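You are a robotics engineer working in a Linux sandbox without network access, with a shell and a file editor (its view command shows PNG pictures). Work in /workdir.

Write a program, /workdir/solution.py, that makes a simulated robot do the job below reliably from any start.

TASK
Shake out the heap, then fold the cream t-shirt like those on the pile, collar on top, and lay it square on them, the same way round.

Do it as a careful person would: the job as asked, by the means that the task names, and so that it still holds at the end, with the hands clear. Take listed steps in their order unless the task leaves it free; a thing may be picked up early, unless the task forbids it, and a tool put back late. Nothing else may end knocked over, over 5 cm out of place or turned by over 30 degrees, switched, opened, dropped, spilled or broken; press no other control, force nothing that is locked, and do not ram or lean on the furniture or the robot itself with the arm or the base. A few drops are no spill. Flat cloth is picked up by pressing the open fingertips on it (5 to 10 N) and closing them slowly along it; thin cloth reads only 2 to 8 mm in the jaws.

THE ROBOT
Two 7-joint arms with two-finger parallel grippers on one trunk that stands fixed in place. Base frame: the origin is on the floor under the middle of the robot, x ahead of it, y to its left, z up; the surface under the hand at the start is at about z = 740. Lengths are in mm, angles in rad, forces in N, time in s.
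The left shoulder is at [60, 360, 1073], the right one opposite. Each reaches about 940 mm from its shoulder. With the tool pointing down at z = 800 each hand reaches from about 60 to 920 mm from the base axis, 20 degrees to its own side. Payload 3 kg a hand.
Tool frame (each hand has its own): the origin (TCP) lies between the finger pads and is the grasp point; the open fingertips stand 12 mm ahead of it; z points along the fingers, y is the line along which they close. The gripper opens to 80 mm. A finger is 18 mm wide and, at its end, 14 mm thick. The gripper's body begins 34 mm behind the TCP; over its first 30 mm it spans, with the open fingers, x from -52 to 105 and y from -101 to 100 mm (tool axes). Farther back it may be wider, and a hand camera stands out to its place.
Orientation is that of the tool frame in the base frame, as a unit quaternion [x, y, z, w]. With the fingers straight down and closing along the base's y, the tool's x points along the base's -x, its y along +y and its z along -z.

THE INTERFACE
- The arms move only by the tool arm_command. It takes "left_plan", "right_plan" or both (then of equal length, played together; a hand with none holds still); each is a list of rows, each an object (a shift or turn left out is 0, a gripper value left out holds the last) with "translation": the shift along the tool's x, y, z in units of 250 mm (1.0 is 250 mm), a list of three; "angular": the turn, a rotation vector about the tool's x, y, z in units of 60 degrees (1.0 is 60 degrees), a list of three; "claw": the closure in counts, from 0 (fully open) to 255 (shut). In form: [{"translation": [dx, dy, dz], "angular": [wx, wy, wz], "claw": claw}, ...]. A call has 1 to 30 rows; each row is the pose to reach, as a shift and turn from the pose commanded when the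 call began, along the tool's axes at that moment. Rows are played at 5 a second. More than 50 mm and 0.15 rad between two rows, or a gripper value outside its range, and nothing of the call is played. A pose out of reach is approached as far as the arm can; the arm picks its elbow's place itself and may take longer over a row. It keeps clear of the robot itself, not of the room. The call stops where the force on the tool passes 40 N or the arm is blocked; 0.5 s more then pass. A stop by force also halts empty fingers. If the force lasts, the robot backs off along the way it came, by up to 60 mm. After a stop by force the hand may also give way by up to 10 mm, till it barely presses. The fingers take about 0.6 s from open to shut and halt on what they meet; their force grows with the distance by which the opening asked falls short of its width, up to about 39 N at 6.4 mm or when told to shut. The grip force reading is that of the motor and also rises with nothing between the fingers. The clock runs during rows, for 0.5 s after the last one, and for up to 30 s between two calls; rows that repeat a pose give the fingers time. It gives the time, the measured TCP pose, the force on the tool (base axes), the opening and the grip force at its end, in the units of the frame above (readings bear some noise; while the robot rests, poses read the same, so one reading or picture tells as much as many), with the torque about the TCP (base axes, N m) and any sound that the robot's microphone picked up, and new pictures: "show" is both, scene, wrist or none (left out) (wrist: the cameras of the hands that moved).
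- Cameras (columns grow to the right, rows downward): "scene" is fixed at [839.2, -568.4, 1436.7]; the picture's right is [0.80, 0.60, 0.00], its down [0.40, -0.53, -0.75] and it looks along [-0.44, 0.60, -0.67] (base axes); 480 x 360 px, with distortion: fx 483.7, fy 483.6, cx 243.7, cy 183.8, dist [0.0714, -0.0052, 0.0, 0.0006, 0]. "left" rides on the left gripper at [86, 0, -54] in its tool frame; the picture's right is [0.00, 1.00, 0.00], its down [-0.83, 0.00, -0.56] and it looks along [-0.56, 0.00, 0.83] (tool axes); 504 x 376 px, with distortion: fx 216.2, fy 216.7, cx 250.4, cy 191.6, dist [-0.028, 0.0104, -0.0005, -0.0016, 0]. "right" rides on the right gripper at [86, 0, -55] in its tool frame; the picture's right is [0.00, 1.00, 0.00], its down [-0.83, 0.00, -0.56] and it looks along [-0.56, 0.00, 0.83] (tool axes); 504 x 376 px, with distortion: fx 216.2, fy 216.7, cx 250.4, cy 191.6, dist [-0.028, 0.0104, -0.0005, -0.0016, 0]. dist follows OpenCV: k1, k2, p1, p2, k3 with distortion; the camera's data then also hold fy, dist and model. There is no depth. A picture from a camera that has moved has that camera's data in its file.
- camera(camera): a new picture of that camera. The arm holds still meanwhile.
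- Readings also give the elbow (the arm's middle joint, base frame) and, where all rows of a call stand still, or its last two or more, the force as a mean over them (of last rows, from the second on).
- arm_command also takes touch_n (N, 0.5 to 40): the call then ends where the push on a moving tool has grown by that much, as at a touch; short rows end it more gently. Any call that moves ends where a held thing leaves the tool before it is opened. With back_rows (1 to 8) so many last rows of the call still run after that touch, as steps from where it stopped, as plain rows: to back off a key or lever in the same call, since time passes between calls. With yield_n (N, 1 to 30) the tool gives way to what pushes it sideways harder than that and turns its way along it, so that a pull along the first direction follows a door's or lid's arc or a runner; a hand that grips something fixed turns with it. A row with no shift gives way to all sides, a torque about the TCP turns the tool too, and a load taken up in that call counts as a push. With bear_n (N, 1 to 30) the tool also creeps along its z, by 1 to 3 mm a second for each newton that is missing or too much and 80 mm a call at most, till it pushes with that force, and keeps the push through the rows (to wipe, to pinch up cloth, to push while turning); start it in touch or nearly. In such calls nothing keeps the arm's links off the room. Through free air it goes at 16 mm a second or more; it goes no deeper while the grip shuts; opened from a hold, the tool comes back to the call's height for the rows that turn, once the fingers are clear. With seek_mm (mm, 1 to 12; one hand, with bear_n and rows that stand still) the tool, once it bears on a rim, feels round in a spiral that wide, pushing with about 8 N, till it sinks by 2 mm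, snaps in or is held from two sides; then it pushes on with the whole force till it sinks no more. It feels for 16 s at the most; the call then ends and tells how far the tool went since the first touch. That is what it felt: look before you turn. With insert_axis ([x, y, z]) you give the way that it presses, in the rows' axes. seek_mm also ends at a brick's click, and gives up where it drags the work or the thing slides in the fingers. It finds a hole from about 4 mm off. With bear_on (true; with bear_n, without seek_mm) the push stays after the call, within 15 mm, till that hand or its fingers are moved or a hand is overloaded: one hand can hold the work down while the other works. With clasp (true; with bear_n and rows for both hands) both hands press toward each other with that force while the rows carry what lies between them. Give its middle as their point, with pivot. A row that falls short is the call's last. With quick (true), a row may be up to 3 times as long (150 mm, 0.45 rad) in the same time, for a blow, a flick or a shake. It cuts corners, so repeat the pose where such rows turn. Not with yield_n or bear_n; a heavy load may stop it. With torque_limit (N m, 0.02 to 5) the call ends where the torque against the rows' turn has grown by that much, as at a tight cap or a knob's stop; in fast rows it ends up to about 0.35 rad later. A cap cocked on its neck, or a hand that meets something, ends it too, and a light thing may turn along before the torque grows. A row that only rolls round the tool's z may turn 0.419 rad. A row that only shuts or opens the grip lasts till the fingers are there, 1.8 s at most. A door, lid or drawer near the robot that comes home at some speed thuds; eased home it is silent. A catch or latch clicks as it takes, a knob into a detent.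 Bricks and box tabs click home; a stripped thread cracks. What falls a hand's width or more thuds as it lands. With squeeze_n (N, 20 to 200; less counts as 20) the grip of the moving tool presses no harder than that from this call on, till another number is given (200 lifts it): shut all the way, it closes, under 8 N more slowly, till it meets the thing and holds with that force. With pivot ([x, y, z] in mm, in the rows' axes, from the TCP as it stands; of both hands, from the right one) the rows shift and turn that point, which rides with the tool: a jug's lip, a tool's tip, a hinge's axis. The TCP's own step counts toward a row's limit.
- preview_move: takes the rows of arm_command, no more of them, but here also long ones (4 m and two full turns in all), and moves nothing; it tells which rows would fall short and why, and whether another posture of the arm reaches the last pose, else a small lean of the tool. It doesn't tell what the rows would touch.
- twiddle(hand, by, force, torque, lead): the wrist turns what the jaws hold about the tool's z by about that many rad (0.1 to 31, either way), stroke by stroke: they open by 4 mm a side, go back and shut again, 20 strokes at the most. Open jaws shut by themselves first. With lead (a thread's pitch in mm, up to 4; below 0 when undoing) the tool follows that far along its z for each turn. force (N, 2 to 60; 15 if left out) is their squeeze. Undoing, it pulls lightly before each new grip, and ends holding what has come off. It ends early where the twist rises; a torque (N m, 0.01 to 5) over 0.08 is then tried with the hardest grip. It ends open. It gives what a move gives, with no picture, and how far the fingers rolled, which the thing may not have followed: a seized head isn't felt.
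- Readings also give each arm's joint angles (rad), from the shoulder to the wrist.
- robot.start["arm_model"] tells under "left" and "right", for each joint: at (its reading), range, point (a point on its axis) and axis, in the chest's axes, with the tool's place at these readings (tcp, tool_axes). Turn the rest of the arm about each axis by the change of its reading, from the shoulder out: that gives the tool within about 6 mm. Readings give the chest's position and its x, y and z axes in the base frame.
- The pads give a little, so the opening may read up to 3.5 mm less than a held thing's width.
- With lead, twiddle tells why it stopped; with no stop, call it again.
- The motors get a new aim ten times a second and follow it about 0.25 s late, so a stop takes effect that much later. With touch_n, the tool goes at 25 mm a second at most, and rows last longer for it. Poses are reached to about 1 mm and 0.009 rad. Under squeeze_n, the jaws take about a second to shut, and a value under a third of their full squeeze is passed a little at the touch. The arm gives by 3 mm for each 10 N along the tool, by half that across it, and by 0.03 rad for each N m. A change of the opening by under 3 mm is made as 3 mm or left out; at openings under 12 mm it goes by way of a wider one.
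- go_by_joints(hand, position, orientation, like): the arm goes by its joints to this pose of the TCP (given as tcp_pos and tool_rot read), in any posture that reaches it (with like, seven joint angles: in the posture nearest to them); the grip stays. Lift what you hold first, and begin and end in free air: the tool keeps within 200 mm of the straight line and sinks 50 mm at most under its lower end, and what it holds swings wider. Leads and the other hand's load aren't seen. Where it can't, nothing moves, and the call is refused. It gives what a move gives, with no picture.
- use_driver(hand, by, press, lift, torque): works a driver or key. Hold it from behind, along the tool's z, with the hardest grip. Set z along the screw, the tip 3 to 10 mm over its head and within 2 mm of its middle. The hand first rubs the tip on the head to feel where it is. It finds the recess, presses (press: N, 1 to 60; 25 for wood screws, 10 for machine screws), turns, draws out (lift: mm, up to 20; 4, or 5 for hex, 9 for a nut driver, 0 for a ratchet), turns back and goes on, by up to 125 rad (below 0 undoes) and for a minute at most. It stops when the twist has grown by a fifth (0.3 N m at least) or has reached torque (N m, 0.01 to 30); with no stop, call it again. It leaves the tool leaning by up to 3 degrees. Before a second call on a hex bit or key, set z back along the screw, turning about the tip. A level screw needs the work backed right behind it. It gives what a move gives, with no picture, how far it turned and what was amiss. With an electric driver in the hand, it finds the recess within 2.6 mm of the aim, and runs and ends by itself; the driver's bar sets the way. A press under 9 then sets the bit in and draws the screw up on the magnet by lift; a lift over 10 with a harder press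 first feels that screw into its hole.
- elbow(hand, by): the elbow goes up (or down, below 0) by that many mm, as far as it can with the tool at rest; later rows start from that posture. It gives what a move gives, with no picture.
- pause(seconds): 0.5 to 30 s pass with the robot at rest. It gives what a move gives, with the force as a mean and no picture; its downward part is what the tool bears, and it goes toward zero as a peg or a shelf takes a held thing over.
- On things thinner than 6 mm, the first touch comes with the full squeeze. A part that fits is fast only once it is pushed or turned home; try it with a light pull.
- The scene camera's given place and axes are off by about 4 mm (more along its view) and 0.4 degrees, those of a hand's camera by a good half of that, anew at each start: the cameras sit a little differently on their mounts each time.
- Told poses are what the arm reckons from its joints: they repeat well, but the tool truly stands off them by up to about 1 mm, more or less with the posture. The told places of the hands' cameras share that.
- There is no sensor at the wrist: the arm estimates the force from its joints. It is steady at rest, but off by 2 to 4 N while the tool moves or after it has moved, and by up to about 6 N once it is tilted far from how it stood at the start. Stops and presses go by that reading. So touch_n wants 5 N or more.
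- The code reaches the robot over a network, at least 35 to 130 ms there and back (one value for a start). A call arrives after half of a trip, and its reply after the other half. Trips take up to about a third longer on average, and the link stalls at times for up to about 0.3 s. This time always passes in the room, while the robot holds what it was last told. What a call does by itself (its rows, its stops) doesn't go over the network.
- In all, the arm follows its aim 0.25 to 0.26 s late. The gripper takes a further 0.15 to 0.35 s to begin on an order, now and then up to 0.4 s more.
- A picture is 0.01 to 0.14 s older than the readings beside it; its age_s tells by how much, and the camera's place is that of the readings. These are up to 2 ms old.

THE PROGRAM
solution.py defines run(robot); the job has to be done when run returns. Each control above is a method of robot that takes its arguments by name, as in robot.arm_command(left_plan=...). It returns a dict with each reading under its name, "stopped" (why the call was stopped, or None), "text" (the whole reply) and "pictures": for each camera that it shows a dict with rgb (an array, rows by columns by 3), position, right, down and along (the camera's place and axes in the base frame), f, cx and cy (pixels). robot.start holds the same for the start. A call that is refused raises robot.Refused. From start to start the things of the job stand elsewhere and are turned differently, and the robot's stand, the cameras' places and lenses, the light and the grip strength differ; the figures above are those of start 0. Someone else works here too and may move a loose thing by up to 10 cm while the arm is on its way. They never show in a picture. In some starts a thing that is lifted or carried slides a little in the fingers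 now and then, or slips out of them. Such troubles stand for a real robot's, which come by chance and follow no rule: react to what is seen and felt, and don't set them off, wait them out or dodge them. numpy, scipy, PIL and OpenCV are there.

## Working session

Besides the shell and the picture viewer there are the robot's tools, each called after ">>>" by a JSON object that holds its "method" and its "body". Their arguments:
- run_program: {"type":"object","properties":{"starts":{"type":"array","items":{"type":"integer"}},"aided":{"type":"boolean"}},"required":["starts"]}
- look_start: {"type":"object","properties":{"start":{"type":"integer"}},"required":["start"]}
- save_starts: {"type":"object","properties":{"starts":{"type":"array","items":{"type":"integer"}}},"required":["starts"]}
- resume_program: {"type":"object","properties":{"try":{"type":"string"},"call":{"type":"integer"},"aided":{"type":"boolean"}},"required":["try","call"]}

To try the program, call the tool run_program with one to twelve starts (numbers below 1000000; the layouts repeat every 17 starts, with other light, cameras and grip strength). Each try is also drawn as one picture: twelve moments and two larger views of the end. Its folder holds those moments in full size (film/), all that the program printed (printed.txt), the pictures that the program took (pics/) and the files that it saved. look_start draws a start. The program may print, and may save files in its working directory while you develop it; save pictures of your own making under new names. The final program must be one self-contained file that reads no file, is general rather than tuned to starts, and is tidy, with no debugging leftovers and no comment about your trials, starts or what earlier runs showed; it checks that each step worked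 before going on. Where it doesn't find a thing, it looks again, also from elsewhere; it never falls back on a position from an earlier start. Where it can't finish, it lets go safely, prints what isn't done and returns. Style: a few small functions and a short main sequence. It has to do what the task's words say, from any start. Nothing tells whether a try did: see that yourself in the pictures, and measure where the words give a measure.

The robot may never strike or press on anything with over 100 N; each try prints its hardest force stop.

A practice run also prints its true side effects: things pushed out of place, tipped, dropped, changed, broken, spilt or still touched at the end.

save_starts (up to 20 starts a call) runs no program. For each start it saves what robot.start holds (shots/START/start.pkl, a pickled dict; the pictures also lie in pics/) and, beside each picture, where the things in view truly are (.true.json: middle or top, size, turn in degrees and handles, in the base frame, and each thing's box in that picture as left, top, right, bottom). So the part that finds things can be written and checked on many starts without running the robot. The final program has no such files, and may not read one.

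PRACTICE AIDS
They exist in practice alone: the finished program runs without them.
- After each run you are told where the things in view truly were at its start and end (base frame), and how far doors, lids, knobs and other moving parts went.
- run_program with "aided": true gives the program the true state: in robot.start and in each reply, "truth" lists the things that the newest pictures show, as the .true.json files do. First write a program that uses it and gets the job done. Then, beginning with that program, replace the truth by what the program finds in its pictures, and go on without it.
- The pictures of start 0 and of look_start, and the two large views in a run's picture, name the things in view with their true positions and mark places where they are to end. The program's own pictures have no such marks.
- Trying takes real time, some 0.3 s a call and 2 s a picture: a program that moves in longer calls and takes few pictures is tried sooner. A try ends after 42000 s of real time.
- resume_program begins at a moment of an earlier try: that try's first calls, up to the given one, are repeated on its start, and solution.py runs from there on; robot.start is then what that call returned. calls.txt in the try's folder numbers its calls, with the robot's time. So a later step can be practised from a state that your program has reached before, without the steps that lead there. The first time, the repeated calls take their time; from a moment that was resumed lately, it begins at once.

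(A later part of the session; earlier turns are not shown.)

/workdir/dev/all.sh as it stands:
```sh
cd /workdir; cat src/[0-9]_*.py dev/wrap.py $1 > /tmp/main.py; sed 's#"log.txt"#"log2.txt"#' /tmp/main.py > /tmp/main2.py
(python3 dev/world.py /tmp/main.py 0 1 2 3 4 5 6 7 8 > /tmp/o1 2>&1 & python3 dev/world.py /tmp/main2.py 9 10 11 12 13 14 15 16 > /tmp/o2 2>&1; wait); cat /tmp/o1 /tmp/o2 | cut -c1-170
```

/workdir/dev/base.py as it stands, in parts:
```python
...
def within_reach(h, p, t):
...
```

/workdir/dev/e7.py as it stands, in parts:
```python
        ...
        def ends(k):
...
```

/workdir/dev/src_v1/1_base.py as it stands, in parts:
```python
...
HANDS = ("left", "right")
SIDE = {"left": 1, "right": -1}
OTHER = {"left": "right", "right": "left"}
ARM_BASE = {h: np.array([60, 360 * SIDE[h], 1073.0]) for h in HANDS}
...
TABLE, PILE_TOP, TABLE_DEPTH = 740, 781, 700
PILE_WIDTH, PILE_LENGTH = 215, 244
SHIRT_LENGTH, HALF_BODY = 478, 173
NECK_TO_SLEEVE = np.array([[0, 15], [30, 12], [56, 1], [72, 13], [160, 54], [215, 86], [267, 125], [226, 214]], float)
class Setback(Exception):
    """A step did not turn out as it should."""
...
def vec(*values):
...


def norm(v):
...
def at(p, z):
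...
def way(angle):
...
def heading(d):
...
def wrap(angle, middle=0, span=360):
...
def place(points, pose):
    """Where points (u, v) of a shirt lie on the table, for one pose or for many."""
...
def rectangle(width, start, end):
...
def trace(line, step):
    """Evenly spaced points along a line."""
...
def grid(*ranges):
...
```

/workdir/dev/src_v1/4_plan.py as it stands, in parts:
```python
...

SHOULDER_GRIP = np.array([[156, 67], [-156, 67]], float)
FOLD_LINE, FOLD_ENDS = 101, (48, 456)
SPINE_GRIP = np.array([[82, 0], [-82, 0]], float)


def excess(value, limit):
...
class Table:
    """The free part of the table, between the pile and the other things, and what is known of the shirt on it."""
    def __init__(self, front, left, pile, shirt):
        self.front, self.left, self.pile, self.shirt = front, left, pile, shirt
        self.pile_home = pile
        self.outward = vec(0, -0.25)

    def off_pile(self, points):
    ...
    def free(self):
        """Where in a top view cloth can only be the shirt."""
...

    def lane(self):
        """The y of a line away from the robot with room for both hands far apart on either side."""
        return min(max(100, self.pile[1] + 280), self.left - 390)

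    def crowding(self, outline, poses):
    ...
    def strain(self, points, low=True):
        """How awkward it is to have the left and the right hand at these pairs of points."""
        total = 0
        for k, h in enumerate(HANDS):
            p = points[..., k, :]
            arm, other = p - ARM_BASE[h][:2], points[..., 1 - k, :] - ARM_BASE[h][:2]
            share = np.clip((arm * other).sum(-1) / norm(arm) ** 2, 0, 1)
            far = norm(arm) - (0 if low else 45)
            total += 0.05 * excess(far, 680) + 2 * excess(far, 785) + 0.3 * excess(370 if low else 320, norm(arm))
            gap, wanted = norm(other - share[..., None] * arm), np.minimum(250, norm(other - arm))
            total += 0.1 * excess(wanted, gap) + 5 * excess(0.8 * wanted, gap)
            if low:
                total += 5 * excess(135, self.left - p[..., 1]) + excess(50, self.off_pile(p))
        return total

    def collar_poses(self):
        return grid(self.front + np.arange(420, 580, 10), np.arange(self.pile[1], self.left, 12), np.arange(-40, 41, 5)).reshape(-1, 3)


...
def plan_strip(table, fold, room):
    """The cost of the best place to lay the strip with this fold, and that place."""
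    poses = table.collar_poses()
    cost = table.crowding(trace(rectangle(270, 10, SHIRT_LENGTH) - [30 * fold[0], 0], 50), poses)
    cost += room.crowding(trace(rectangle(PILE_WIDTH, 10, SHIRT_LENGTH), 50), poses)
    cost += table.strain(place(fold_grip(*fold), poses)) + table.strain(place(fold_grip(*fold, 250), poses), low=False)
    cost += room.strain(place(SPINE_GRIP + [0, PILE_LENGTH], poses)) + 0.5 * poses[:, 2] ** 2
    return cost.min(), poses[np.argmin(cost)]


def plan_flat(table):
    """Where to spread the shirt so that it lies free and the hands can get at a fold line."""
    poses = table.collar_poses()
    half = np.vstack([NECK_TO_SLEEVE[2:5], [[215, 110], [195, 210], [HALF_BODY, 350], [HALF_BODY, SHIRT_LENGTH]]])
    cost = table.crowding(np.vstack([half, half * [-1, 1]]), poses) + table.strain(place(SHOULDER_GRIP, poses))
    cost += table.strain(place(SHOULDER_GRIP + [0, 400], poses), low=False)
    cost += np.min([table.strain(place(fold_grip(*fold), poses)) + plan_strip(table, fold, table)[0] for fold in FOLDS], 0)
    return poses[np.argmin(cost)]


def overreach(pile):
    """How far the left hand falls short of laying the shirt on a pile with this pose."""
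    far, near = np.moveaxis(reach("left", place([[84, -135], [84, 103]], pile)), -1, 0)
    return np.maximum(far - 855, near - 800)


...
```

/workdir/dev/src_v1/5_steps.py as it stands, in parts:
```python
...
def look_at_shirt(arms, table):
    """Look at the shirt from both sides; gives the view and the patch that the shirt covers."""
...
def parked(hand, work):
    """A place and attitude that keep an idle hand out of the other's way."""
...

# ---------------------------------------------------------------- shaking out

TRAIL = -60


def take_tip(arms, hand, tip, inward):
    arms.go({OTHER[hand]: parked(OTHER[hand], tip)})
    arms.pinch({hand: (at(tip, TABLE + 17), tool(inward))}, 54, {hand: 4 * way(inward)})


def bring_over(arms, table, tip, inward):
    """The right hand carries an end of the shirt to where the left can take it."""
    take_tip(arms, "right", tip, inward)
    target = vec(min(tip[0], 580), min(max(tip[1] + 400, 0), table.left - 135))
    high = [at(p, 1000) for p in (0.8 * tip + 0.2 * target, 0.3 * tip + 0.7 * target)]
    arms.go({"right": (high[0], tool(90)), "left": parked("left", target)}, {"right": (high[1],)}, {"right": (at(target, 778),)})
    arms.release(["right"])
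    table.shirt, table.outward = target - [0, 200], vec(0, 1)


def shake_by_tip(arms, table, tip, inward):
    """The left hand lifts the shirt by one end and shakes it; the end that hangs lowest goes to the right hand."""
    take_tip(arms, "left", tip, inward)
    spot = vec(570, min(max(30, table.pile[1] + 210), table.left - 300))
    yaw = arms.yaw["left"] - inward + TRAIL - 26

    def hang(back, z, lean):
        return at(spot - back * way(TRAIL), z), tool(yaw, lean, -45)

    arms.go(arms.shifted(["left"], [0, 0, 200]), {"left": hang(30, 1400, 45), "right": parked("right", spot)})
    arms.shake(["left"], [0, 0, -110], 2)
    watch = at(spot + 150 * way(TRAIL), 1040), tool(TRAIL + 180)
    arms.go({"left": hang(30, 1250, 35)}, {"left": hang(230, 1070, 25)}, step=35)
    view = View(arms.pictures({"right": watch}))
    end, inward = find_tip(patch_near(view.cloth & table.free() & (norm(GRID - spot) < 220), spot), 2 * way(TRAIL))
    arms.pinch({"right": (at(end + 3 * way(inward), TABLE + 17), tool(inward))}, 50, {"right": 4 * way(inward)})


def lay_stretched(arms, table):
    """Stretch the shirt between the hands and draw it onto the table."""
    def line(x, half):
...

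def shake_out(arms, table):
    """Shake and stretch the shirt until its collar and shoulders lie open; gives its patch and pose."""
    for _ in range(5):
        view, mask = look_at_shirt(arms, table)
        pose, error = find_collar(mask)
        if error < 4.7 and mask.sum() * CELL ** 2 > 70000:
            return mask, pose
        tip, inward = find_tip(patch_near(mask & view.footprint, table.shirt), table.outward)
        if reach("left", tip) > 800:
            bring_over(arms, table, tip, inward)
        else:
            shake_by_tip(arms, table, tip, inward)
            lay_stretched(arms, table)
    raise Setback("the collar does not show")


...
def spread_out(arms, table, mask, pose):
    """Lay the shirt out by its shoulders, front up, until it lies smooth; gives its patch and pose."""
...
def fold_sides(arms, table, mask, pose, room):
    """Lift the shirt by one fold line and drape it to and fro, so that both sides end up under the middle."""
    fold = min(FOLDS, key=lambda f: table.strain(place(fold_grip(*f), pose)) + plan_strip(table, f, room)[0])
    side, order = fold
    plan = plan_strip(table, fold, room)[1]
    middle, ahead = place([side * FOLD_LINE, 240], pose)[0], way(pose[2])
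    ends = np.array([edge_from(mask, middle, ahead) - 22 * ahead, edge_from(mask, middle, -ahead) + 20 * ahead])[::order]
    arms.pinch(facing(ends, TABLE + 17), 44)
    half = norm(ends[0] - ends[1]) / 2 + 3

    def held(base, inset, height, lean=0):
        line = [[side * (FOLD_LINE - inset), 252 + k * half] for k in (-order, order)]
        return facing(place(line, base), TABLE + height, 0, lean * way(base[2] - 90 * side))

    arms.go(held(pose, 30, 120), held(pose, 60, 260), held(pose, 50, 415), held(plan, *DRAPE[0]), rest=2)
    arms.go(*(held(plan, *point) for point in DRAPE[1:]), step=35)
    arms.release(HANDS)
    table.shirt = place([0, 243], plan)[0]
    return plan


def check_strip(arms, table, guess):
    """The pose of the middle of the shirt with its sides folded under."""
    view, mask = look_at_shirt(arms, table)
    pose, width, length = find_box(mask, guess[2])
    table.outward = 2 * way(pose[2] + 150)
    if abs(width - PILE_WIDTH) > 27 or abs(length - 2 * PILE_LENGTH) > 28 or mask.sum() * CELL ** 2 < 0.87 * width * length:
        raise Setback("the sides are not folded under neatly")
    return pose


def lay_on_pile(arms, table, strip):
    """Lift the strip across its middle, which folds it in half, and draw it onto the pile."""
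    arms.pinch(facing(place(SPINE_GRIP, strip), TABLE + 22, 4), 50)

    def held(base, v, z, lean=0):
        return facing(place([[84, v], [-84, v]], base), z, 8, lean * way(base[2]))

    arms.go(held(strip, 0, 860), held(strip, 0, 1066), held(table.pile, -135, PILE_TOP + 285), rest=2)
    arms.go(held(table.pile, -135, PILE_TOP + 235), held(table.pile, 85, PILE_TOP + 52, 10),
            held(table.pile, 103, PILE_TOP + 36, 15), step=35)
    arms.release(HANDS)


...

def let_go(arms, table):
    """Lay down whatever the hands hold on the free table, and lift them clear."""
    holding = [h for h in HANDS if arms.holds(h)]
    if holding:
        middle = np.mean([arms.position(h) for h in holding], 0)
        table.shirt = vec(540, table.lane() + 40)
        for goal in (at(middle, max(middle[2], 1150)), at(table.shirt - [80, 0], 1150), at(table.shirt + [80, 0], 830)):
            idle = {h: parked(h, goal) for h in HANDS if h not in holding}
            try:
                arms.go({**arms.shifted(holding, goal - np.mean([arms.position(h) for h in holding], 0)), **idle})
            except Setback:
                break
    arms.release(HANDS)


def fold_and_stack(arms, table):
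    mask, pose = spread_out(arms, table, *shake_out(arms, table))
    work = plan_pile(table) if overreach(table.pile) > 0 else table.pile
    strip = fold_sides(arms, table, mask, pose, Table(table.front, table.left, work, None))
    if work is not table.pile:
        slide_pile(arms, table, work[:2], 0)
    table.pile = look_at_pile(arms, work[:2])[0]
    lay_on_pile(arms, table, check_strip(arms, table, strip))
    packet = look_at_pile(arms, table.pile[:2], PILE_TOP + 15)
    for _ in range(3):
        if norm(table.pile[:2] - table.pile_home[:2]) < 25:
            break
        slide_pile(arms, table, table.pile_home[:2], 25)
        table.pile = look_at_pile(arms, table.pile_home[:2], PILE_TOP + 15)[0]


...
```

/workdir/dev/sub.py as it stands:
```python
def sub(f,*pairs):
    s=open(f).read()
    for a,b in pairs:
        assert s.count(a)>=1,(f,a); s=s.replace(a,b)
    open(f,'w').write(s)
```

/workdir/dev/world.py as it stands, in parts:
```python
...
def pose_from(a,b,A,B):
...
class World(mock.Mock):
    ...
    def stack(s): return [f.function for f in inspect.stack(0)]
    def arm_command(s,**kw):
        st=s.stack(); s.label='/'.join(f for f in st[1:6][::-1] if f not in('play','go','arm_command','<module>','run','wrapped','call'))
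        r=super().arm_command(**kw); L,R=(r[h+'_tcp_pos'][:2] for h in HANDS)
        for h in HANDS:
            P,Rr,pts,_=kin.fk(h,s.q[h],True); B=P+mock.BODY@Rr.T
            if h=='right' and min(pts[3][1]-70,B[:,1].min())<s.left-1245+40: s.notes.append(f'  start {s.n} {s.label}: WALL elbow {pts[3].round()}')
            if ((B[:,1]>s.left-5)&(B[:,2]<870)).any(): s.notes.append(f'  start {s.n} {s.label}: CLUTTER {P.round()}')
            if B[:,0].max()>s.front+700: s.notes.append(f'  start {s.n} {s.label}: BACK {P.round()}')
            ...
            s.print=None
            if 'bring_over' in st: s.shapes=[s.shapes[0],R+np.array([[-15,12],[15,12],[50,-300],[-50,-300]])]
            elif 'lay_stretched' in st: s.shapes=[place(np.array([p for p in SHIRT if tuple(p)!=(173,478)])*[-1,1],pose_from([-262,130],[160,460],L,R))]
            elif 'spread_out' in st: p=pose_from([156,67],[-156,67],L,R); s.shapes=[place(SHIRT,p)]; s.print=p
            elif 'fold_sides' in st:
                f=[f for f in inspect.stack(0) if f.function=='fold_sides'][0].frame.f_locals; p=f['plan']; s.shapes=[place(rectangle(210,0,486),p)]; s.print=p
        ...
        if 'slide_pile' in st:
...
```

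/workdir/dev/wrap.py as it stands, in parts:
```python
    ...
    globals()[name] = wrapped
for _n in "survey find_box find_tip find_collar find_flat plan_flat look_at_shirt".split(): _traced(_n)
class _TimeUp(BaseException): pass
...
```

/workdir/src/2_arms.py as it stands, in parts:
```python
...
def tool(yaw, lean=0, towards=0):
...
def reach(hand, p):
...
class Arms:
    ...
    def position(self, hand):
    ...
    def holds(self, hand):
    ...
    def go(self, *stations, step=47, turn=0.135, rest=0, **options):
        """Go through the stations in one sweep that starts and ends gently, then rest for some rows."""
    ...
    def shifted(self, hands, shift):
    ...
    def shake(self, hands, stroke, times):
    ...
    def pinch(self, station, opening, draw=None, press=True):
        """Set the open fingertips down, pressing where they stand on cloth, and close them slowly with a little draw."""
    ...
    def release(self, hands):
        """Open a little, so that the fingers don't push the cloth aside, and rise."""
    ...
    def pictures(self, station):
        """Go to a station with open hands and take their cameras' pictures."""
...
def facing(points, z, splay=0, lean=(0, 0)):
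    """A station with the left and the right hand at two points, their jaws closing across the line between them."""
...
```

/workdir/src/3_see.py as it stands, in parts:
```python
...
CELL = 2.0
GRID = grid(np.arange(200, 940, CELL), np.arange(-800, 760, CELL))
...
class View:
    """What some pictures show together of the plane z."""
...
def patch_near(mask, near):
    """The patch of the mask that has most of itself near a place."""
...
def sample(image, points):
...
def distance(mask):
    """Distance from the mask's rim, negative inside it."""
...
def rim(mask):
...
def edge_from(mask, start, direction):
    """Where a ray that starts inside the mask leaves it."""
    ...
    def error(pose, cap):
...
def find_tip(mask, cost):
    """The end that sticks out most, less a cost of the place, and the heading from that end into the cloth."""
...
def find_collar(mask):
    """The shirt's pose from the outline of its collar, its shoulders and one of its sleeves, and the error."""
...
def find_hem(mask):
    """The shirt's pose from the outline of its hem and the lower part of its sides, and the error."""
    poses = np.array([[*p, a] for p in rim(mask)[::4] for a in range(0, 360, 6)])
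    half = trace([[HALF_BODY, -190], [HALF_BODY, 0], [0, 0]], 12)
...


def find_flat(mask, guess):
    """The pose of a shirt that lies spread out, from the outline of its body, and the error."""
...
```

```bash
cd /workdir && python3 - <<'E'
exec(open('dev/sub.py').read())
sub('src/3_see.py',
('''    """The shirt's pose from the outline of its hem and the lower part of its sides, and the error."""
    poses = np.array([[*p, a] for p in rim(mask)[::4] for a in range(0, 360, 6)])''',
'''    """The pose of a shirt with its hem towards the robot, from the hem and the lower part of the sides, and the error."""
    poses = np.array([[*p, a] for p in rim(mask)[::3] for a in range(-44, 45, 4)])'''))
sub('src/4_plan.py',
('''SHOULDER_GRIP = np.array([[156, 67], [-156, 67]], float)
FOLD_LINE, FOLD_ENDS = 101, (48, 456)
SPINE_GRIP = np.array([[82, 0], [-82, 0]], float)

''','''SHOULDERS, HEM = 67, 458
FOLD_LINE, FOLD_ENDS = 101, (48, 456)


def pair(half, v):
    """Points for the left and the right hand on both sides of the shirt's middle."""
    return np.array([[half, v], [-half, v]], float)

'''),
('''        self.outward = vec(0, -0.25)
''','''        self.handle, self.trust = shirt - [0, 2000], 0.25
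'''),
('''    def lane(self):
        """The y of a line away from the robot with room for both hands far apart on either side."""
        return min(max(100, self.pile[1] + 280), self.left - 390)
''','''    def expect(self, shirt, handle):
        """Note where the shirt lies, and near which place the end is that the left hand should take next."""
        self.shirt, self.handle, self.trust = shirt, handle, 0.8

    def cramped(self, points):
        """How much room a hand lacks on the table at these places."""
        return np.maximum(125 - self.left + points[..., 1], 0) + np.maximum(50 - self.off_pile(points), 0)

    def tip_cost(self, points):
        return self.trust * norm(points - self.handle) + 3 * self.cramped(points)
'''),
('''                total += 5 * excess(135, self.left - p[..., 1]) + excess(50, self.off_pile(p))
''','''                total += 5 * self.cramped(p) ** 2
'''),
('''    def collar_poses(self):
        return grid(self.front + np.arange(420, 580, 10), np''','''    def poses(self, nearest=420):
        return grid(self.front + np.arange(nearest, 580, 10), np'''),
('table.collar_poses()','table.poses()'),
('place(SPINE_GRIP + [0, PILE_LENGTH], poses)','place(pair(82, PILE_LENGTH), poses)'),
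('''    cost = table.crowding(np.vstack([half, half * [-1, 1]]), poses) + table.strain(place(SHOULDER_GRIP, poses))
    cost += table.strain(place(SHOULDER_GRIP + [0, 400], poses), low=False)
''','''    cost = table.crowding(np.vstack([half, half * [-1, 1]]), poses)
    for grip, free_end in ((SHOULDERS, SHIRT_LENGTH), (HEM, 40)):
        cost += table.strain(place(pair(156, grip), poses)) + table.strain(place(pair(156, free_end), poses), low=False)
'''),
('''def overreach(''','''def plan_stretch(table):
    """Where to end with the hands when laying down the shirt that hangs between two of its ends."""
    poses = table.poses(340)
    cost = table.crowding(trace(rectangle(370, 0, 360), 50), poses) + table.strain(place(pair(240, 0), poses))
    return poses[np.argmin(cost + table.strain(place(pair(156, 330), poses)) + 0.5 * poses[:, 2] ** 2)]


def overreach('''))
s=open('src/5_steps.py').read()
a=s.index('# ---------------------------------------------------------------- shaking out'); b=s.index('DRAPE = ')
s=s[:a]+'''# ---------------------------------------------------------------- shaking out

TRAIL = -85


def take_tip(arms, hand, tip, inward):
    if reach(hand, tip) > 795:
        inward = heading(ARM_BASE[hand][:2] - tip)
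    arms.pinch({hand: (at(tip, TABLE), tool(inward))}, 52, {hand: 4 * way(inward)}, press=False)


def put_down(arms, table, hand):
    """Draw the shirt onto the free table with one hand, so that the end which it holds points to the left."""
    end = vec(560, min(max(table.pile[1] + 400, 0), table.left - 220, 200))
    start = arms.position(hand)
    arms.go({hand: (at(start, max(start[2], 1000)),), OTHER[hand]: parked(OTHER[hand], max(start, end, key=lambda p: -SIDE[hand] * p[1]))},
            {hand: (at(end - [0, 200], max(start[2] - 100, 1000)), tool(-90 * SIDE[hand]))}, {hand: (at(end, 778),)})
    arms.release([hand])
    table.expect(end - [0, 150], end + [0, 90])


def shake_by_tip(arms, table, twist):
    """The left hand lifts the shirt by one end and shakes it; the end that trails last goes to the right hand."""
    spot = vec(550, min(max(30, table.pile[1] + 260), table.left - 320))

    def hang(back, z, lean):
        return at(spot - back * way(TRAIL), z), tool(twist, lean, -45)

    arms.go(arms.shifted(["left"], [0, 0, 200]), {"left": hang(30, 1400, 45), "right": parked("right", spot)})
    arms.shake(["left"], [0, 0, -110], 2)
    arms.go({"left": hang(30, 1250, 35)}, {"left": hang(230, 1070, 25)}, step=35)
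    view = View(arms.pictures({"right": (at(spot + 150 * way(TRAIL), 1040), tool(TRAIL + 180))}))
    mask = patch_near(view.cloth & table.free() & (norm(GRID - spot) < 220), spot)
    take_tip(arms, "right", *find_tip(mask, lambda points: 3 * table.cramped(points) - 2 * points @ way(TRAIL)))


def lay_stretched(arms, table):
    """Stretch the shirt between the hands and draw it onto the table."""
    plan = plan_stretch(table)

    def held(half, v, z, splay):
        return facing(place(pair(half, v), plan), z, splay)

    arms.go(arms.shifted(["right"], [0, 0, 150]), held(205, 280, 1170, 20))
    arms.go(held(260, 280, 1170, 20), touch_n=8)
    half = norm(arms.position("left") - arms.position("right")) / 2
    arms.shake(HANDS, at(70 * way(plan[2]), 0), 1)
    end = held(half - 20, 0, 775, 10)
    if table.off_pile(end["right"][0][:2]) < 40:
        end["right"][0][2] = PILE_TOP + 22
    arms.go(held(half, 340, 1080, 15), held(half - 5, 80, 820, 12), end)
    arms.release(HANDS)
    return plan


def open_up(arms, table, view, mask, attempt):
    """Take the shirt by an end, shake it and lay it down stretched between two ends."""
    tip, inward = find_tip(patch_near(mask & view.footprint, table.shirt), table.tip_cost)
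    hand = "left" if reach("left", tip) < 868 else "right"
    arms.go({OTHER[hand]: parked(OTHER[hand], tip)})
    take_tip(arms, hand, tip, inward)
    if hand == "right":
        put_down(arms, table, hand)
    else:
        shake_by_tip(arms, table, (-86, -170, -10)[attempt % 3])
        plan = lay_stretched(arms, table)
        table.expect(*place([[0, 150], ([60, 400], [300, 0])[attempt % 2]], plan))


def edge_grip(mask, pose, side, grip):
    """Where to pinch at a shoulder or near a corner of the hem: the point on the edge, and the way out of the cloth."""
    out = way(pose[2] + (180 if grip == HEM else 27 * side))
    for u in (154, 140, 126, 112):
        aim = place([u * side, SHIRT_LENGTH if grip == HEM else np.interp(u, *NECK_TO_SLEEVE[:5].T)], pose)[0]
        edge = edge_from(mask, aim - 55 * out, out)
        if -25 < (edge - aim) @ out < 30 and sample(distance(mask), np.array([edge - 31 * out]))[0] < -11:
            return edge, out
    raise Setback("an edge of the shirt is not where it should be")


def spread(arms, table, mask, pose, grip, face):
    """Take the shirt by its shoulders or its hem, shake it and lay it out with the collar away from the robot."""
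    edges, outs = map(np.array, zip(*(edge_grip(mask, pose, face * SIDE[h], grip) for h in HANDS)))
    yaws = wrap(heading(outs) + 90, heading(edges[::-1] - edges), 180)
    arms.pinch({h: (at(p, TABLE + 17), tool(yaw)) for h, p, yaw in zip(HANDS, edges - 6 * outs, yaws)}, 36, dict(zip(HANDS, -15 * outs)))
    half = norm(arms.position("left") - arms.position("right")) / 2 + 2
    plan = plan_flat(table)
    free_end = 0 if grip == HEM else SHIRT_LENGTH
    back, drop = np.sign(free_end - grip), abs(free_end - grip)

    def held(v, z, splay=20, lean=0):
        return facing(place(pair(half, v), plan), TABLE + z, splay, -back * lean * way(plan[2]))

    arms.go(arms.shifted(HANDS, [0, 0, 120]), held(300, drop + 60), held(max(free_end, 160), drop + 85))
    arms.shake(HANDS, at(70 * way(plan[2]), 0), 2)
    arms.go(held(free_end + DRAG * back, drop + 45), held(free_end + (DRAG - 20) * back, drop - 5),
            held(grip + 40 * back, 50, 10, 10), held(grip, 32, 6, 18), step=42)
    arms.release(HANDS)
    table.expect(*place([[0, 236], [300, 100]], plan))
    return plan


DRAG = 4


def shake_out(arms, table):
    """Shake, stretch and spread the shirt until it lies smooth, front up and collar away; gives its patch and pose."""
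    plan, grip, allowed = None, None, 4.4
    for attempt in range(12):
        view, mask = look_at_shirt(arms, table)
        face = 1 if np.sum(view.leaves & mask) > 12 else -1
        if plan is not None:
            (pose, error), grip = find_flat(mask, plan), HEM + SHOULDERS - grip
            if face > 0 and error < allowed:
                return mask, pose
            known, allowed = error < 8.5, allowed + 0.6
        else:
            (pose, error), grip = find_hem(mask), HEM
            if error > 4.7:
                (pose, error), grip = find_collar(mask), SHOULDERS
            known = error <= 4.7 and mask.sum() * CELL ** 2 > 70000
        if known and table.within_reach(place(pair(156 * face, grip), pose)):
            plan = spread(arms, table, mask, pose, grip, face)
            continue
        if known:
            table.expect(table.shirt, place([300 * face, 100], pose)[0])
        plan = None
        open_up(arms, table, view, mask, attempt)
    raise Setback("the shirt does not lie smooth")


# ---------------------------------------------------------------- folding

'''+s[b:]
a=s.index('def let_go'); b=s.index('def fold_and_stack')
s=s[:a]+'''def let_go(arms, table):
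    """Open the hands and lift them clear; a shirt that hangs from them is first laid on the free table."""
    for hand in HANDS:
        if arms.holds(hand) and arms.position(hand)[2] > 850:
            arms.release([OTHER[hand]])
            put_down(arms, table, hand)
    arms.release(HANDS)


'''+s[b:]
open('src/5_steps.py','w').write(s)
sub('src/5_steps.py',
('''    table.outward = 2 * way(pose[2] + 150)
''','''    table.expect(table.shirt, place([150, 300], pose)[0])
'''),
('place(SPINE_GRIP, strip)','place(pair(82, 0), strip)'),
('place([[84, v], [-84, v]], base)','place(pair(84, v), base)'),
('spread_out(arms, table, *shake_out(arms, table))','shake_out(arms, table)'),
('''    table.shirt = place([0, 243], plan)[0]
''','''    table.shirt = place([0, 243], plan)[0]
'''))
sub('src/4_plan.py',('''    def poses(''','''    def within_reach(self, points):
        """Whether the left and the right hand can take these two points without crossing."""
        return points[0, 1] - points[1, 1] > -60 and self.strain(points) < 25000

    def poses('''))
sub('dev/x1.py',('spread_out(arms, table, *shake_out(arms, table))','shake_out(arms, table)'))
sub('dev/wrap.py',('find_collar find_flat plan_flat','find_hem find_collar find_flat plan_flat plan_stretch'))
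sub('dev/world.py',
("""            if 'bring_over' in st: s.shapes=[s.shapes[0],R+np.array([[-15,12],[15,12],[50,-300],[-50,-300]])]
            elif 'lay_stretched' in st: s.shapes=[place(np.array([p for p in SHIRT if tuple(p)!=(173,478)])*[-1,1],pose_from([-262,130],[160,460],L,R))]
            elif 'spread_out' in st: p=pose_from([156,67],[-156,67],L,R); s.shapes=[place(SHIRT,p)]; s.print=p
""","""            if 'put_down' in st: s.shapes=[s.shapes[0],R+np.array([[-15,62],[15,62],[50,-300],[-50,-300]])]
            elif 'lay_stretched' in st and os.environ.get('DIAG'): s.shapes=[place(np.array([p for p in SHIRT if tuple(p)!=(173,478)])*[-1,1],pose_from([-262,130],[160,460],L,R))]
            elif 'lay_stretched' in st: p=pose_from([250,130],[-250,130],L,R); s.shapes=[place([[265,115],[173,190],[173,478],[-173,478],[-173,190],[-265,115]],p)]; s.print=p
            elif 'spread' in st:
                f=[f for f in inspect.stack(0) if f.function=='spread'][0].frame.f_locals; p=f['plan']; s.shapes=[place(SHIRT,p)]; s.print=p
                if os.environ.get('TWICE') and not getattr(s,'once',0): s.once=1; s.shapes=[place(SHIRT*[0.92,0.95],p)]
"""))
E
bash dev/all.sh dev/x1.py | head -70
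```

```text
Traceback (most recent call last):
  File "/tmp/main.py", line 917, in fold_and_stack
    if slide or overreach(table.pile) < 0: return _two(arms, table)
                                                  ~~~~^^^^^^^^^^^^^
  File "/tmp/main.py", line 813, in fold_and_stack
    strip = fold_sides(arms, table, mask, pose, Table(table.front, table.left, work, None))
                                                ~~~~~^^^^^^^^^^^^^^^^^^^^^^^^^^^^^^^^^^^^^
  File "/tmp/main.py", line 439, in __init__
    self.handle, self.trust = shirt - [0, 2000], 0.25
                              ~~~~~~^~~~~~~~~~~
TypeError: unsupported operand type(s) for -: 'NoneType' and 'list'
Traceback (most recent call last):
  File "/tmp/main.py", line 917, in fold_and_stack
    if slide or overreach(table.pile) < 0: return _two(arms, table)
                                                  ~~~~^^^^^^^^^^^^^
  File "/tmp/main.py", line 813, in fold_and_stack
    strip = fold_sides(arms, table, mask, pose, Table(table.front, table.left, work, None))
                                                ~~~~~^^^^^^^^^^^^^^^^^^^^^^^^^^^^^^^^^^^^^
  File "/tmp/main.py", line 439, in __init__
    self.handle, self.trust = shirt - [0, 2000], 0.25
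                              ~~~~~~^~~~~~~~~~~
TypeError: unsupported operand type(s) for -: 'NoneType' and 'list'
Traceback (most recent call last):
  File "/tmp/main.py", line 917, in fold_and_stack
    if slide or overreach(table.pile) < 0: return _two(arms, table)
                                                  ~~~~^^^^^^^^^^^^^
  File "/tmp/main.py", line 813, in fold_and_stack
    strip = fold_sides(arms, table, mask, pose, Table(table.front, table.left, work, None))
                                                ~~~~~^^^^^^^^^^^^^^^^^^^^^^^^^^^^^^^^^^^^^
  File "/tmp/main.py", line 439, in __init__
    self.handle, self.trust = shirt - [0, 2000], 0.25
                              ~~~~~~^~~~~~~~~~~
TypeError: unsupported operand type(s) for -: 'NoneType' and 'list'
Traceback (most recent call last):
  File "/tmp/main.py", line 917, in fold_and_stack
    if slide or overreach(table.pile) < 0: return _two(arms, table)
                                                  ~~~~^^^^^^^^^^^^^
  File "/tmp/main.py", line 813, in fold_and_stack
    strip = fold_sides(arms, table, mask, pose, Table(table.front, table.left, work, None))
                                                ~~~~~^^^^^^^^^^^^^^^^^^^^^^^^^^^^^^^^^^^^^
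  File "/tmp/main.py", line 439, in __init__
    self.handle, self.trust = shirt - [0, 2000], 0.25
                              ~~~~~~^~~~~~~~~~~
TypeError: unsupported operand type(s) for -: 'NoneType' and 'list'
Traceback (most recent call last):
  File "/tmp/main.py", line 917, in fold_and_stack
    if slide or overreach(table.pile) < 0: return _two(arms, table)
                                                  ~~~~^^^^^^^^^^^^^
  File "/tmp/main.py", line 813, in fold_and_stack
    strip = fold_sides(arms, table, mask, pose, Table(table.front, table.left, work, None))
                                                ~~~~~^^^^^^^^^^^^^^^^^^^^^^^^^^^^^^^^^^^^^
  File "/tmp/main.py", line 439, in __init__
    self.handle, self.trust = shirt - [0, 2000], 0.25
                              ~~~~~~^~~~~~~~~~~
TypeError: unsupported operand type(s) for -: 'NoneType' and 'list'
start 0: 121s 59 calls
  start 0 call 31 t=63 _shake_pic/shake: left SHORT 22mm 0.06 at [ 656.   73. 1283.] q=[ 0.33  0.9  -0.06  0.1   0.42  2.05 -1.07]
  start 0 call 31 t=63 _shake_pic/shake: left stretched 719 at [ 726.   73. 1283.]
start 1: 119s 59 calls
  start 1 call 31 t=62 _shake_pic/shake: right SHORT 25mm 0.02 at [ 739. -132. 1283.] q=[ 0.01  0.74  0.56  0.57 -0.03  1.85 -1.39]
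  start 1 call 31 t=62 _shake_pic/shake: right stretched 719 at [ 739. -132. 1283.]
  start 1 call 32 t=67 spread: right joint6 margin 0.00 at [ 384. -227.  772.] q=[-0.37  0.54  0.78  2.92  0.52 -0.58 -2.05]
  start 1 call 33 t=68 spread/release: right joint6 margin 0.01 at [ 384. -227.  773.] q=[-0.35  0.52  0.76  2.92  0.49 -0.57 -2.02]
FAILED pictures
start 2: 76s 39 calls
  start 2 call 31 t=62 _shake_pic/shake: right SHORT 26mm 0.03 at [ 750.  -21. 1283.] q=[ 0.18  0.72  0.46  0.63  0.01  1.59 -1.14]
  start 2 call 31 t=62 _shake_pic/shake: right stretched 719 at [ 750.  -21. 1283.]
start 3: 135s 68 calls
  start 3 call 40 t=76 _shake_pic/shake: left SHORT 28mm 0.03 at [ 740.   14. 1283.] q=[ 0.2   0.73  0.45  0.61  0.01  1.63 -1.12]
  start 3 call 40 t=76 _shake_pic/shake: left stretched 719 at [ 740.   14. 1283.]
```

```bash
cd /workdir && python3 - <<'E'
exec(open('dev/sub.py').read())
sub('src/5_steps.py',('Table(table.front, table.left, work, None)','Table(table.front, table.left, work, table.shirt)'),
('''    arms.shake(HANDS, at(70 * way(plan[2]), 0), 2)
''','''    arms.shake(HANDS, at(70 * back * way(plan[2]), 0), 2)
'''),
('''    def held(v, z, splay=20, lean=0):
        return facing(place(pair(half, v), plan), TABLE + z, splay, -back * lean * way(plan[2]))
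''','''    def held(v, z, splay=20, lean=0):
        return facing(place(pair(half, v), plan), TABLE + z, splay, lean * (0.3 if grip == HEM else -1) * way(plan[2]))
'''))
E
bash dev/all.sh dev/x1.py | head -70
```

```text
start 0: 119s 58 calls
start 1: 117s 58 calls
  start 1 call 35 t=72 pictures: left joint1 margin 0.02 at [334.  87. 874.] q=[ 2.84  0.19 -1.93  2.82  0.49  0.3  -0.87]
start 2: 117s 59 calls
start 3: 135s 68 calls
start 4: 117s 58 calls
start 5: 149s 68 calls
  start 5 fold_sides: CLUTTER [709. 150. 770.]
  start 5 fold_sides/release: CLUTTER [709. 150. 771.]
start 6: 121s 60 calls
start 7: 117s 58 calls
  start 7 call 41 t=88 fold_sides: left joint4 margin 0.05 at [301. 237. 885.] q=[ 0.37 -0.36  0.23  2.98 -0.21  0.74  0.4 ]
start 8: 134s 67 calls
  start 8 spread: CLUTTER [383.  17. 772.]
  start 8 spread/release: CLUTTER [383.  17. 773.]
  start 8 release: CLUTTER [383.  17. 843.]
  start 8 fold_sides: CLUTTER [508.  16. 770.]
  start 8 fold_sides/release: CLUTTER [508.  16. 771.]
  start 8 release: CLUTTER [508.  16. 841.]
start 9: 117s 58 calls
start 10: 122s 58 calls
start 11: 118s 60 calls
start 12: 120s 59 calls
  start 12 fold_sides: CLUTTER [651. 201. 770.]
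  start 12 fold_sides/release: CLUTTER [651. 201. 771.]
start 13: 116s 59 calls
start 14: 118s 58 calls
start 15: 119s 59 calls
  start 15 call 41 t=87 fold_sides: left joint4 margin 0.05 at [289. 251. 930.] q=[ 0.4  -0.57  0.13  2.98 -0.04  0.96  0.35]
start 16: 141s 68 calls
  start 16 call 35 t=73 pictures: left joint1 margin 0.00 at [314.  74. 874.] q=[ 2.86  0.24 -1.86  2.83  0.56  0.32 -0.78]
  start 16 fold_sides: CLUTTER [651. 200. 770.]
  start 16 fold_sides/release: CLUTTER [651. 200. 771.]
  start 16 call 45 t=95 slide_pile: right joint4 margin 0.04 at [ 363. -288.  888.] q=[ 0.29 -0.33 -0.05  3.   -0.31  0.48 -0.35]
```

```bash
cd /workdir; ls; ls dev src runs | head -100; cat src/1_base.py src/2_arms.py
```

```text
__pycache__
dev
log.txt
mont.py
pics
runs
shots
solution.py
src
start0
dev:
aid.py
all.sh
base.py
brief.sh
dry.py
e1.py
e2.py
e3.py
e4.py
e5.py
e6.py
e7.py
e8.py
kin.py
lib.py
lib2.py
mkvar.py
mock.py
see.py
src_v1
stage.py
sub.py
tops.py
tv.py
var.py
vis.py
world.py
wrap.py
x1.py
x2.py

runs:
002_start1
003_start0
004_start11
004_start14
004_start6
004_start9
005_start11
005_start13
005_start14
005_start15
005_start2
005_start4
005_start6
005_start9
008_start14
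008_start16
008_start18
008_start31
008_start48
008_start50
008_start52
008_start65
008_start82
008_start84
008_start86
008_start99
009_start14
009_start31
010_start14
011_start31
013_start14
013_start201
013_start48
013_start65
013_start82
014_start133
014_start14
014_start82
015_start116
015_start133
015_start14
015_start150
015_start167
015_start184
015_start201
015_start31
015_start48
015_start65
015_start82
015_start99
017_start116
017_start133
017_start14
017_start150
017_start21
017_start31
017_start38
017_start4
017_start48
017_start65
017_start82
017_start99
018_start0
018_start1
018_start10
018_start11
018_start12
"""Shake out the cream t-shirt, fold it and lay it square on the pile.

Lengths are in mm and angles in degrees. A pose on the table is (x, y, heading of the collar).
A point of the shirt is (u, v): u to the left of its middle, v down from the collar.
An attitude of a hand is (yaw, lean along x, lean along y), all 0 for fingers straight down.
"""
import cv2
import numpy as np
from scipy import ndimage
from scipy.spatial.transform import Rotation

HANDS = ("left", "right")
SIDE = {"left": 1, "right": -1}
OTHER = {"left": "right", "right": "left"}
ARM_BASE = {h: np.array([60, 360 * SIDE[h], 1073.0]) for h in HANDS}
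OPEN, SHUT = 80, 0

TABLE, PILE_TOP, TABLE_DEPTH = 740, 781, 700
PILE_WIDTH, PILE_LENGTH = 215, 244
SHIRT_LENGTH, HALF_BODY = 478, 173
NECK_TO_SLEEVE = np.array([[0, 15], [30, 12], [56, 1], [72, 13], [160, 54], [215, 86], [267, 125], [226, 214]], float)


class Setback(Exception):
    """A step did not turn out as it should."""


# ---------------------------------------------------------------- geometry

def vec(*values):
    return np.array(values, float)


def norm(v):
    return np.linalg.norm(v, axis=-1)


def at(p, z):
    return vec(p[0], p[1], z)


def way(angle):
    return np.stack([np.cos(np.radians(angle)), np.sin(np.radians(angle))], -1)


def heading(d):
    return np.degrees(np.arctan2(d[..., 1], d[..., 0]))


def wrap(angle, middle=0, span=360):
    return (angle - middle + span / 2) % span + middle - span / 2


def place(points, pose):
    """Where points (u, v) of a shirt lie on the table, for one pose or for many."""
    u, v = np.reshape(points, (-1, 2)).T[..., None]
    return pose[..., None, :2] + u * way(pose[..., 2:] + 90) - v * way(pose[..., 2:])


def local(points, pose):
    """The (u, v) of points on the table."""
    d = points - pose[:2]
    return d @ way(pose[2] + 90), -d @ way(pose[2])


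def rectangle(width, start, end):
    return np.array([[-width / 2, start], [width / 2, start], [width / 2, end], [-width / 2, end], [-width / 2, start]])


def trace(line, step):
    """Evenly spaced points along a line."""
    run = np.r_[0, np.cumsum(norm(np.diff(line, axis=0)))]
    return np.stack([np.interp(np.arange(0, run[-1], step), run, c) for c in np.transpose(line)], 1)


def grid(*ranges):
    return np.stack(np.meshgrid(*ranges, indexing="ij"), -1)


# ---------------------------------------------------------------- moving

def tool(yaw, lean=0, towards=0):
    return np.r_[yaw, lean * way(towards)]


def rotation(attitude):
    yaw, ahead, aside = attitude
    return Rotation.from_rotvec([aside, -ahead, 0], degrees=True) * Rotation.from_euler("yz", [180, yaw], degrees=True)


def reach(hand, p):
    return norm(p[..., :2] - ARM_BASE[hand][:2])


def easy_yaw(hand, p):
    """The middle of the wrist's range."""
    return heading(p[:2] - ARM_BASE[hand][:2]) - 45 * SIDE[hand]


def feasible(hand, p, attitude):
    """The attitude, turned into the wrist's range and leaned as far as the arm needs to get to p."""
    middle, d = easy_yaw(hand, p), p - ARM_BASE[hand]
    attitude = np.r_[middle + np.clip(wrap(attitude[0] - middle), -140, 140), attitude[1:]]
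    for _ in range(70):
        axis = rotation(attitude).apply([0, 0, 1])
        to_wrist = np.hypot(d @ axis - 210, norm(np.cross(d, axis)) - 88)
        if 238 <= to_wrist <= 695:
            break
        attitude[1:] += way(heading(d)) * (1 if to_wrist > 695 else -1)
    return attitude


def floor(row):
    """The least height at which no part of the hand touches the bare table."""
    fingertips = grid([-9, 9], np.array([-1, 1]) * (row[6] / 2 + 14), [12])
    body = grid([-52, 105], [-101, 101], [-34])
    return TABLE + 2.7 - rotation(row[3:6]).apply(np.reshape([fingertips, body], (-1, 3)))[:, 2].min()


class Arms:
    """Moves the hands through stations. A station maps hands to (position, attitude, opening); None keeps a value."""

    def __init__(self, robot):
        self.robot, self.reading = robot, robot.start
        self.yaw = {h: easy_yaw(h, self.position(h)) for h in HANDS}
        self.opening = {h: OPEN for h in HANDS}

    def position(self, hand):
        return np.array(self.reading[hand + "_tcp_pos"], float)

    def orientation(self, hand):
        return Rotation.from_quat(self.reading[hand + "_tool_rot"])

    def state(self, hand):
        """Position, attitude and opening in one row."""
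        axis = self.orientation(hand).apply([0, 0, 1])
        attitude = tool(0, np.degrees(np.arccos(min(-axis[2], 1))), heading(axis))
        roll = (rotation(attitude).inv() * self.orientation(hand)).as_rotvec(degrees=True)[2]
        return np.r_[self.position(hand), wrap(-roll, self.yaw[hand]), attitude[1:], self.opening[hand]]

    def holds(self, hand):
        return self.opening[hand] == SHUT and self.reading[hand + "_width"] > 1

    def plan(self, hand, rows):
        back = self.orientation(hand).inv()
        return [{"translation": (back.apply(row[:3] - self.position(hand)) / 250).tolist(),
                 "angular": ((back * rotation(row[3:6])).as_rotvec(degrees=True) / 60).tolist(),
                 "claw": round(255 * (1 - row[6] / OPEN))} for row in rows]

    def play(self, paths, **options):
        """Play rows like those of state(), and check that the hands got there with what they held."""
        for rows in paths.values():
            rows[:, 2] = [max(row[2], floor(row)) for row in rows]
        for first in range(0, max(map(len, paths.values())), 30):
            part = {h: rows[first:first + 30] for h, rows in paths.items()}
            try:
                self.reading = self.robot.arm_command(**{h + "_plan": self.plan(h, part[h]) for h in part}, **options)
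            except self.robot.Refused as refusal:
                raise Setback(f"a move was refused: {refusal}")
            for h, rows in part.items():
                reached = min(rows[::-1], key=lambda row: norm(row[:3] - self.position(h)))
                self.yaw[h], self.opening[h] = reached[3], rows[-1, 6]
            if any(self.opening[h] == SHUT and not self.holds(h) for h in part):
                raise Setback("a hand does not hold the shirt")
            if self.reading["stopped"] and "touch_n" in options:
                return
            if self.reading["stopped"] or any(norm(self.position(h) - part[h][-1, :3]) > 25 for h in part):
                raise Setback(f"a move ended early: {self.reading['stopped'] or 'out of reach'}")

    def go(self, *stations, step=47, turn=0.135, rest=0, **options):
        """Go through the stations in one sweep that starts and ends gently, then rest for some rows."""
        routes = {h: [self.state(h)] for h in HANDS if any(h in station for station in stations)}
        marks = [0]
        for station in stations:
            rows = 1e-3
            for h, route in routes.items():
                start, goal = route[-1], route[-1].copy()
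                for part, value in zip((slice(0, 3), slice(3, 6), 6), station.get(h, ())):
                    if value is not None:
                        goal[part] = value
                goal[3:6] = feasible(h, goal[:3], goal[3:6])
                turns = [rotation(a) for a in np.linspace(start[3:6], goal[3:6], 9)]
                swing = 8 * max((a.inv() * b).magnitude() for a, b in zip(turns, turns[1:]))
                rows = max(rows, norm(goal[:3] - start[:3]) / step, swing / turn)
                route.append(goal)
            marks.append(marks[-1] + rows)
        pace = np.r_[0.35, 0.7, np.ones(max(int(np.ceil(marks[-1])) - 2, 0)), 0.65, 0.3]
        times = marks[-1] * np.r_[np.cumsum(pace) / pace.sum(), np.ones(rest)]
        self.play({h: np.stack([np.interp(times, marks, c) for c in np.transpose(route)], 1) for h, route in routes.items()},
                  **options)

    def shifted(self, hands, shift):
        return {h: (self.position(h) + shift,) for h in hands}

    def shake(self, hands, stroke, times):
        swing = np.outer([1, 1, 0, 0] * times + [0], np.r_[stroke, 0, 0, 0, 0])
        self.play({h: self.state(h) + swing for h in hands}, quick=True)

    def pinch(self, station, opening, draw=None, press=True):
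        """Set the open fingertips down, pressing where they stand on cloth, and close them slowly with a little draw."""
        self.go(*({h: (p + [0, 0, up], attitude, opening) for h, (p, attitude) in station.items()} for up in (80, 13)))
        closed = vec(0, 0, 0, 0, 0.25, 0.5, 0.75, 1)
        paths = {}
        for h, (p, _) in station.items():
            paths[h] = np.r_[p, self.state(h)[3:6], opening] + np.outer(closed, np.r_[draw[h] if draw else (0, 0), 0, 0, 0, 0, -opening])
            paths[h][0, 2] += 5
        self.play(paths, **({"bear_n": 7.5} if press else {}))

    def release(self, hands):
        """Open a little, so that the fingers don't push the cloth aside, and rise."""
        self.play({h: np.tile(np.r_[self.state(h)[:6] + [0, 0, 1, 0, 0, 0], 32], (2, 1)) for h in hands})
        self.go(self.shifted(hands, [0, 0, 70]))

    def unwind(self, hand):
        """Bring an elbow that has drifted sideways back on top."""
        joints = np.array(self.reading[hand + "_joint angles"])
        if abs(joints[2]) > 0.5:
            like = np.r_[joints[0] + joints[2], joints[1], 0, joints[3], 0, joints[5:]]
            try:
                self.reading = self.robot.go_by_joints(hand=hand, position=self.position(hand).tolist(),
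                                                       orientation=self.orientation(hand).as_quat().tolist(), like=like.tolist())
            except self.robot.Refused:
                pass

    def pictures(self, station):
        """Go to a station with open hands and take their cameras' pictures."""
        self.go({h: (p, attitude, OPEN) for h, (p, attitude) in station.items()})
        for h in station:
            self.unwind(h)
        return [self.robot.camera(camera=h)["pictures"][h] for h in station]


def facing(points, z, splay=0, lean=(0, 0)):
    """A station with the left and the right hand at two points, their jaws closing across the line between them."""
    inward = heading(points[::-1] - points)
    return {h: (at(p, z), tool(a, splay, a) + np.r_[0, lean]) for h, p, a in zip(HANDS, points, inward)}
```

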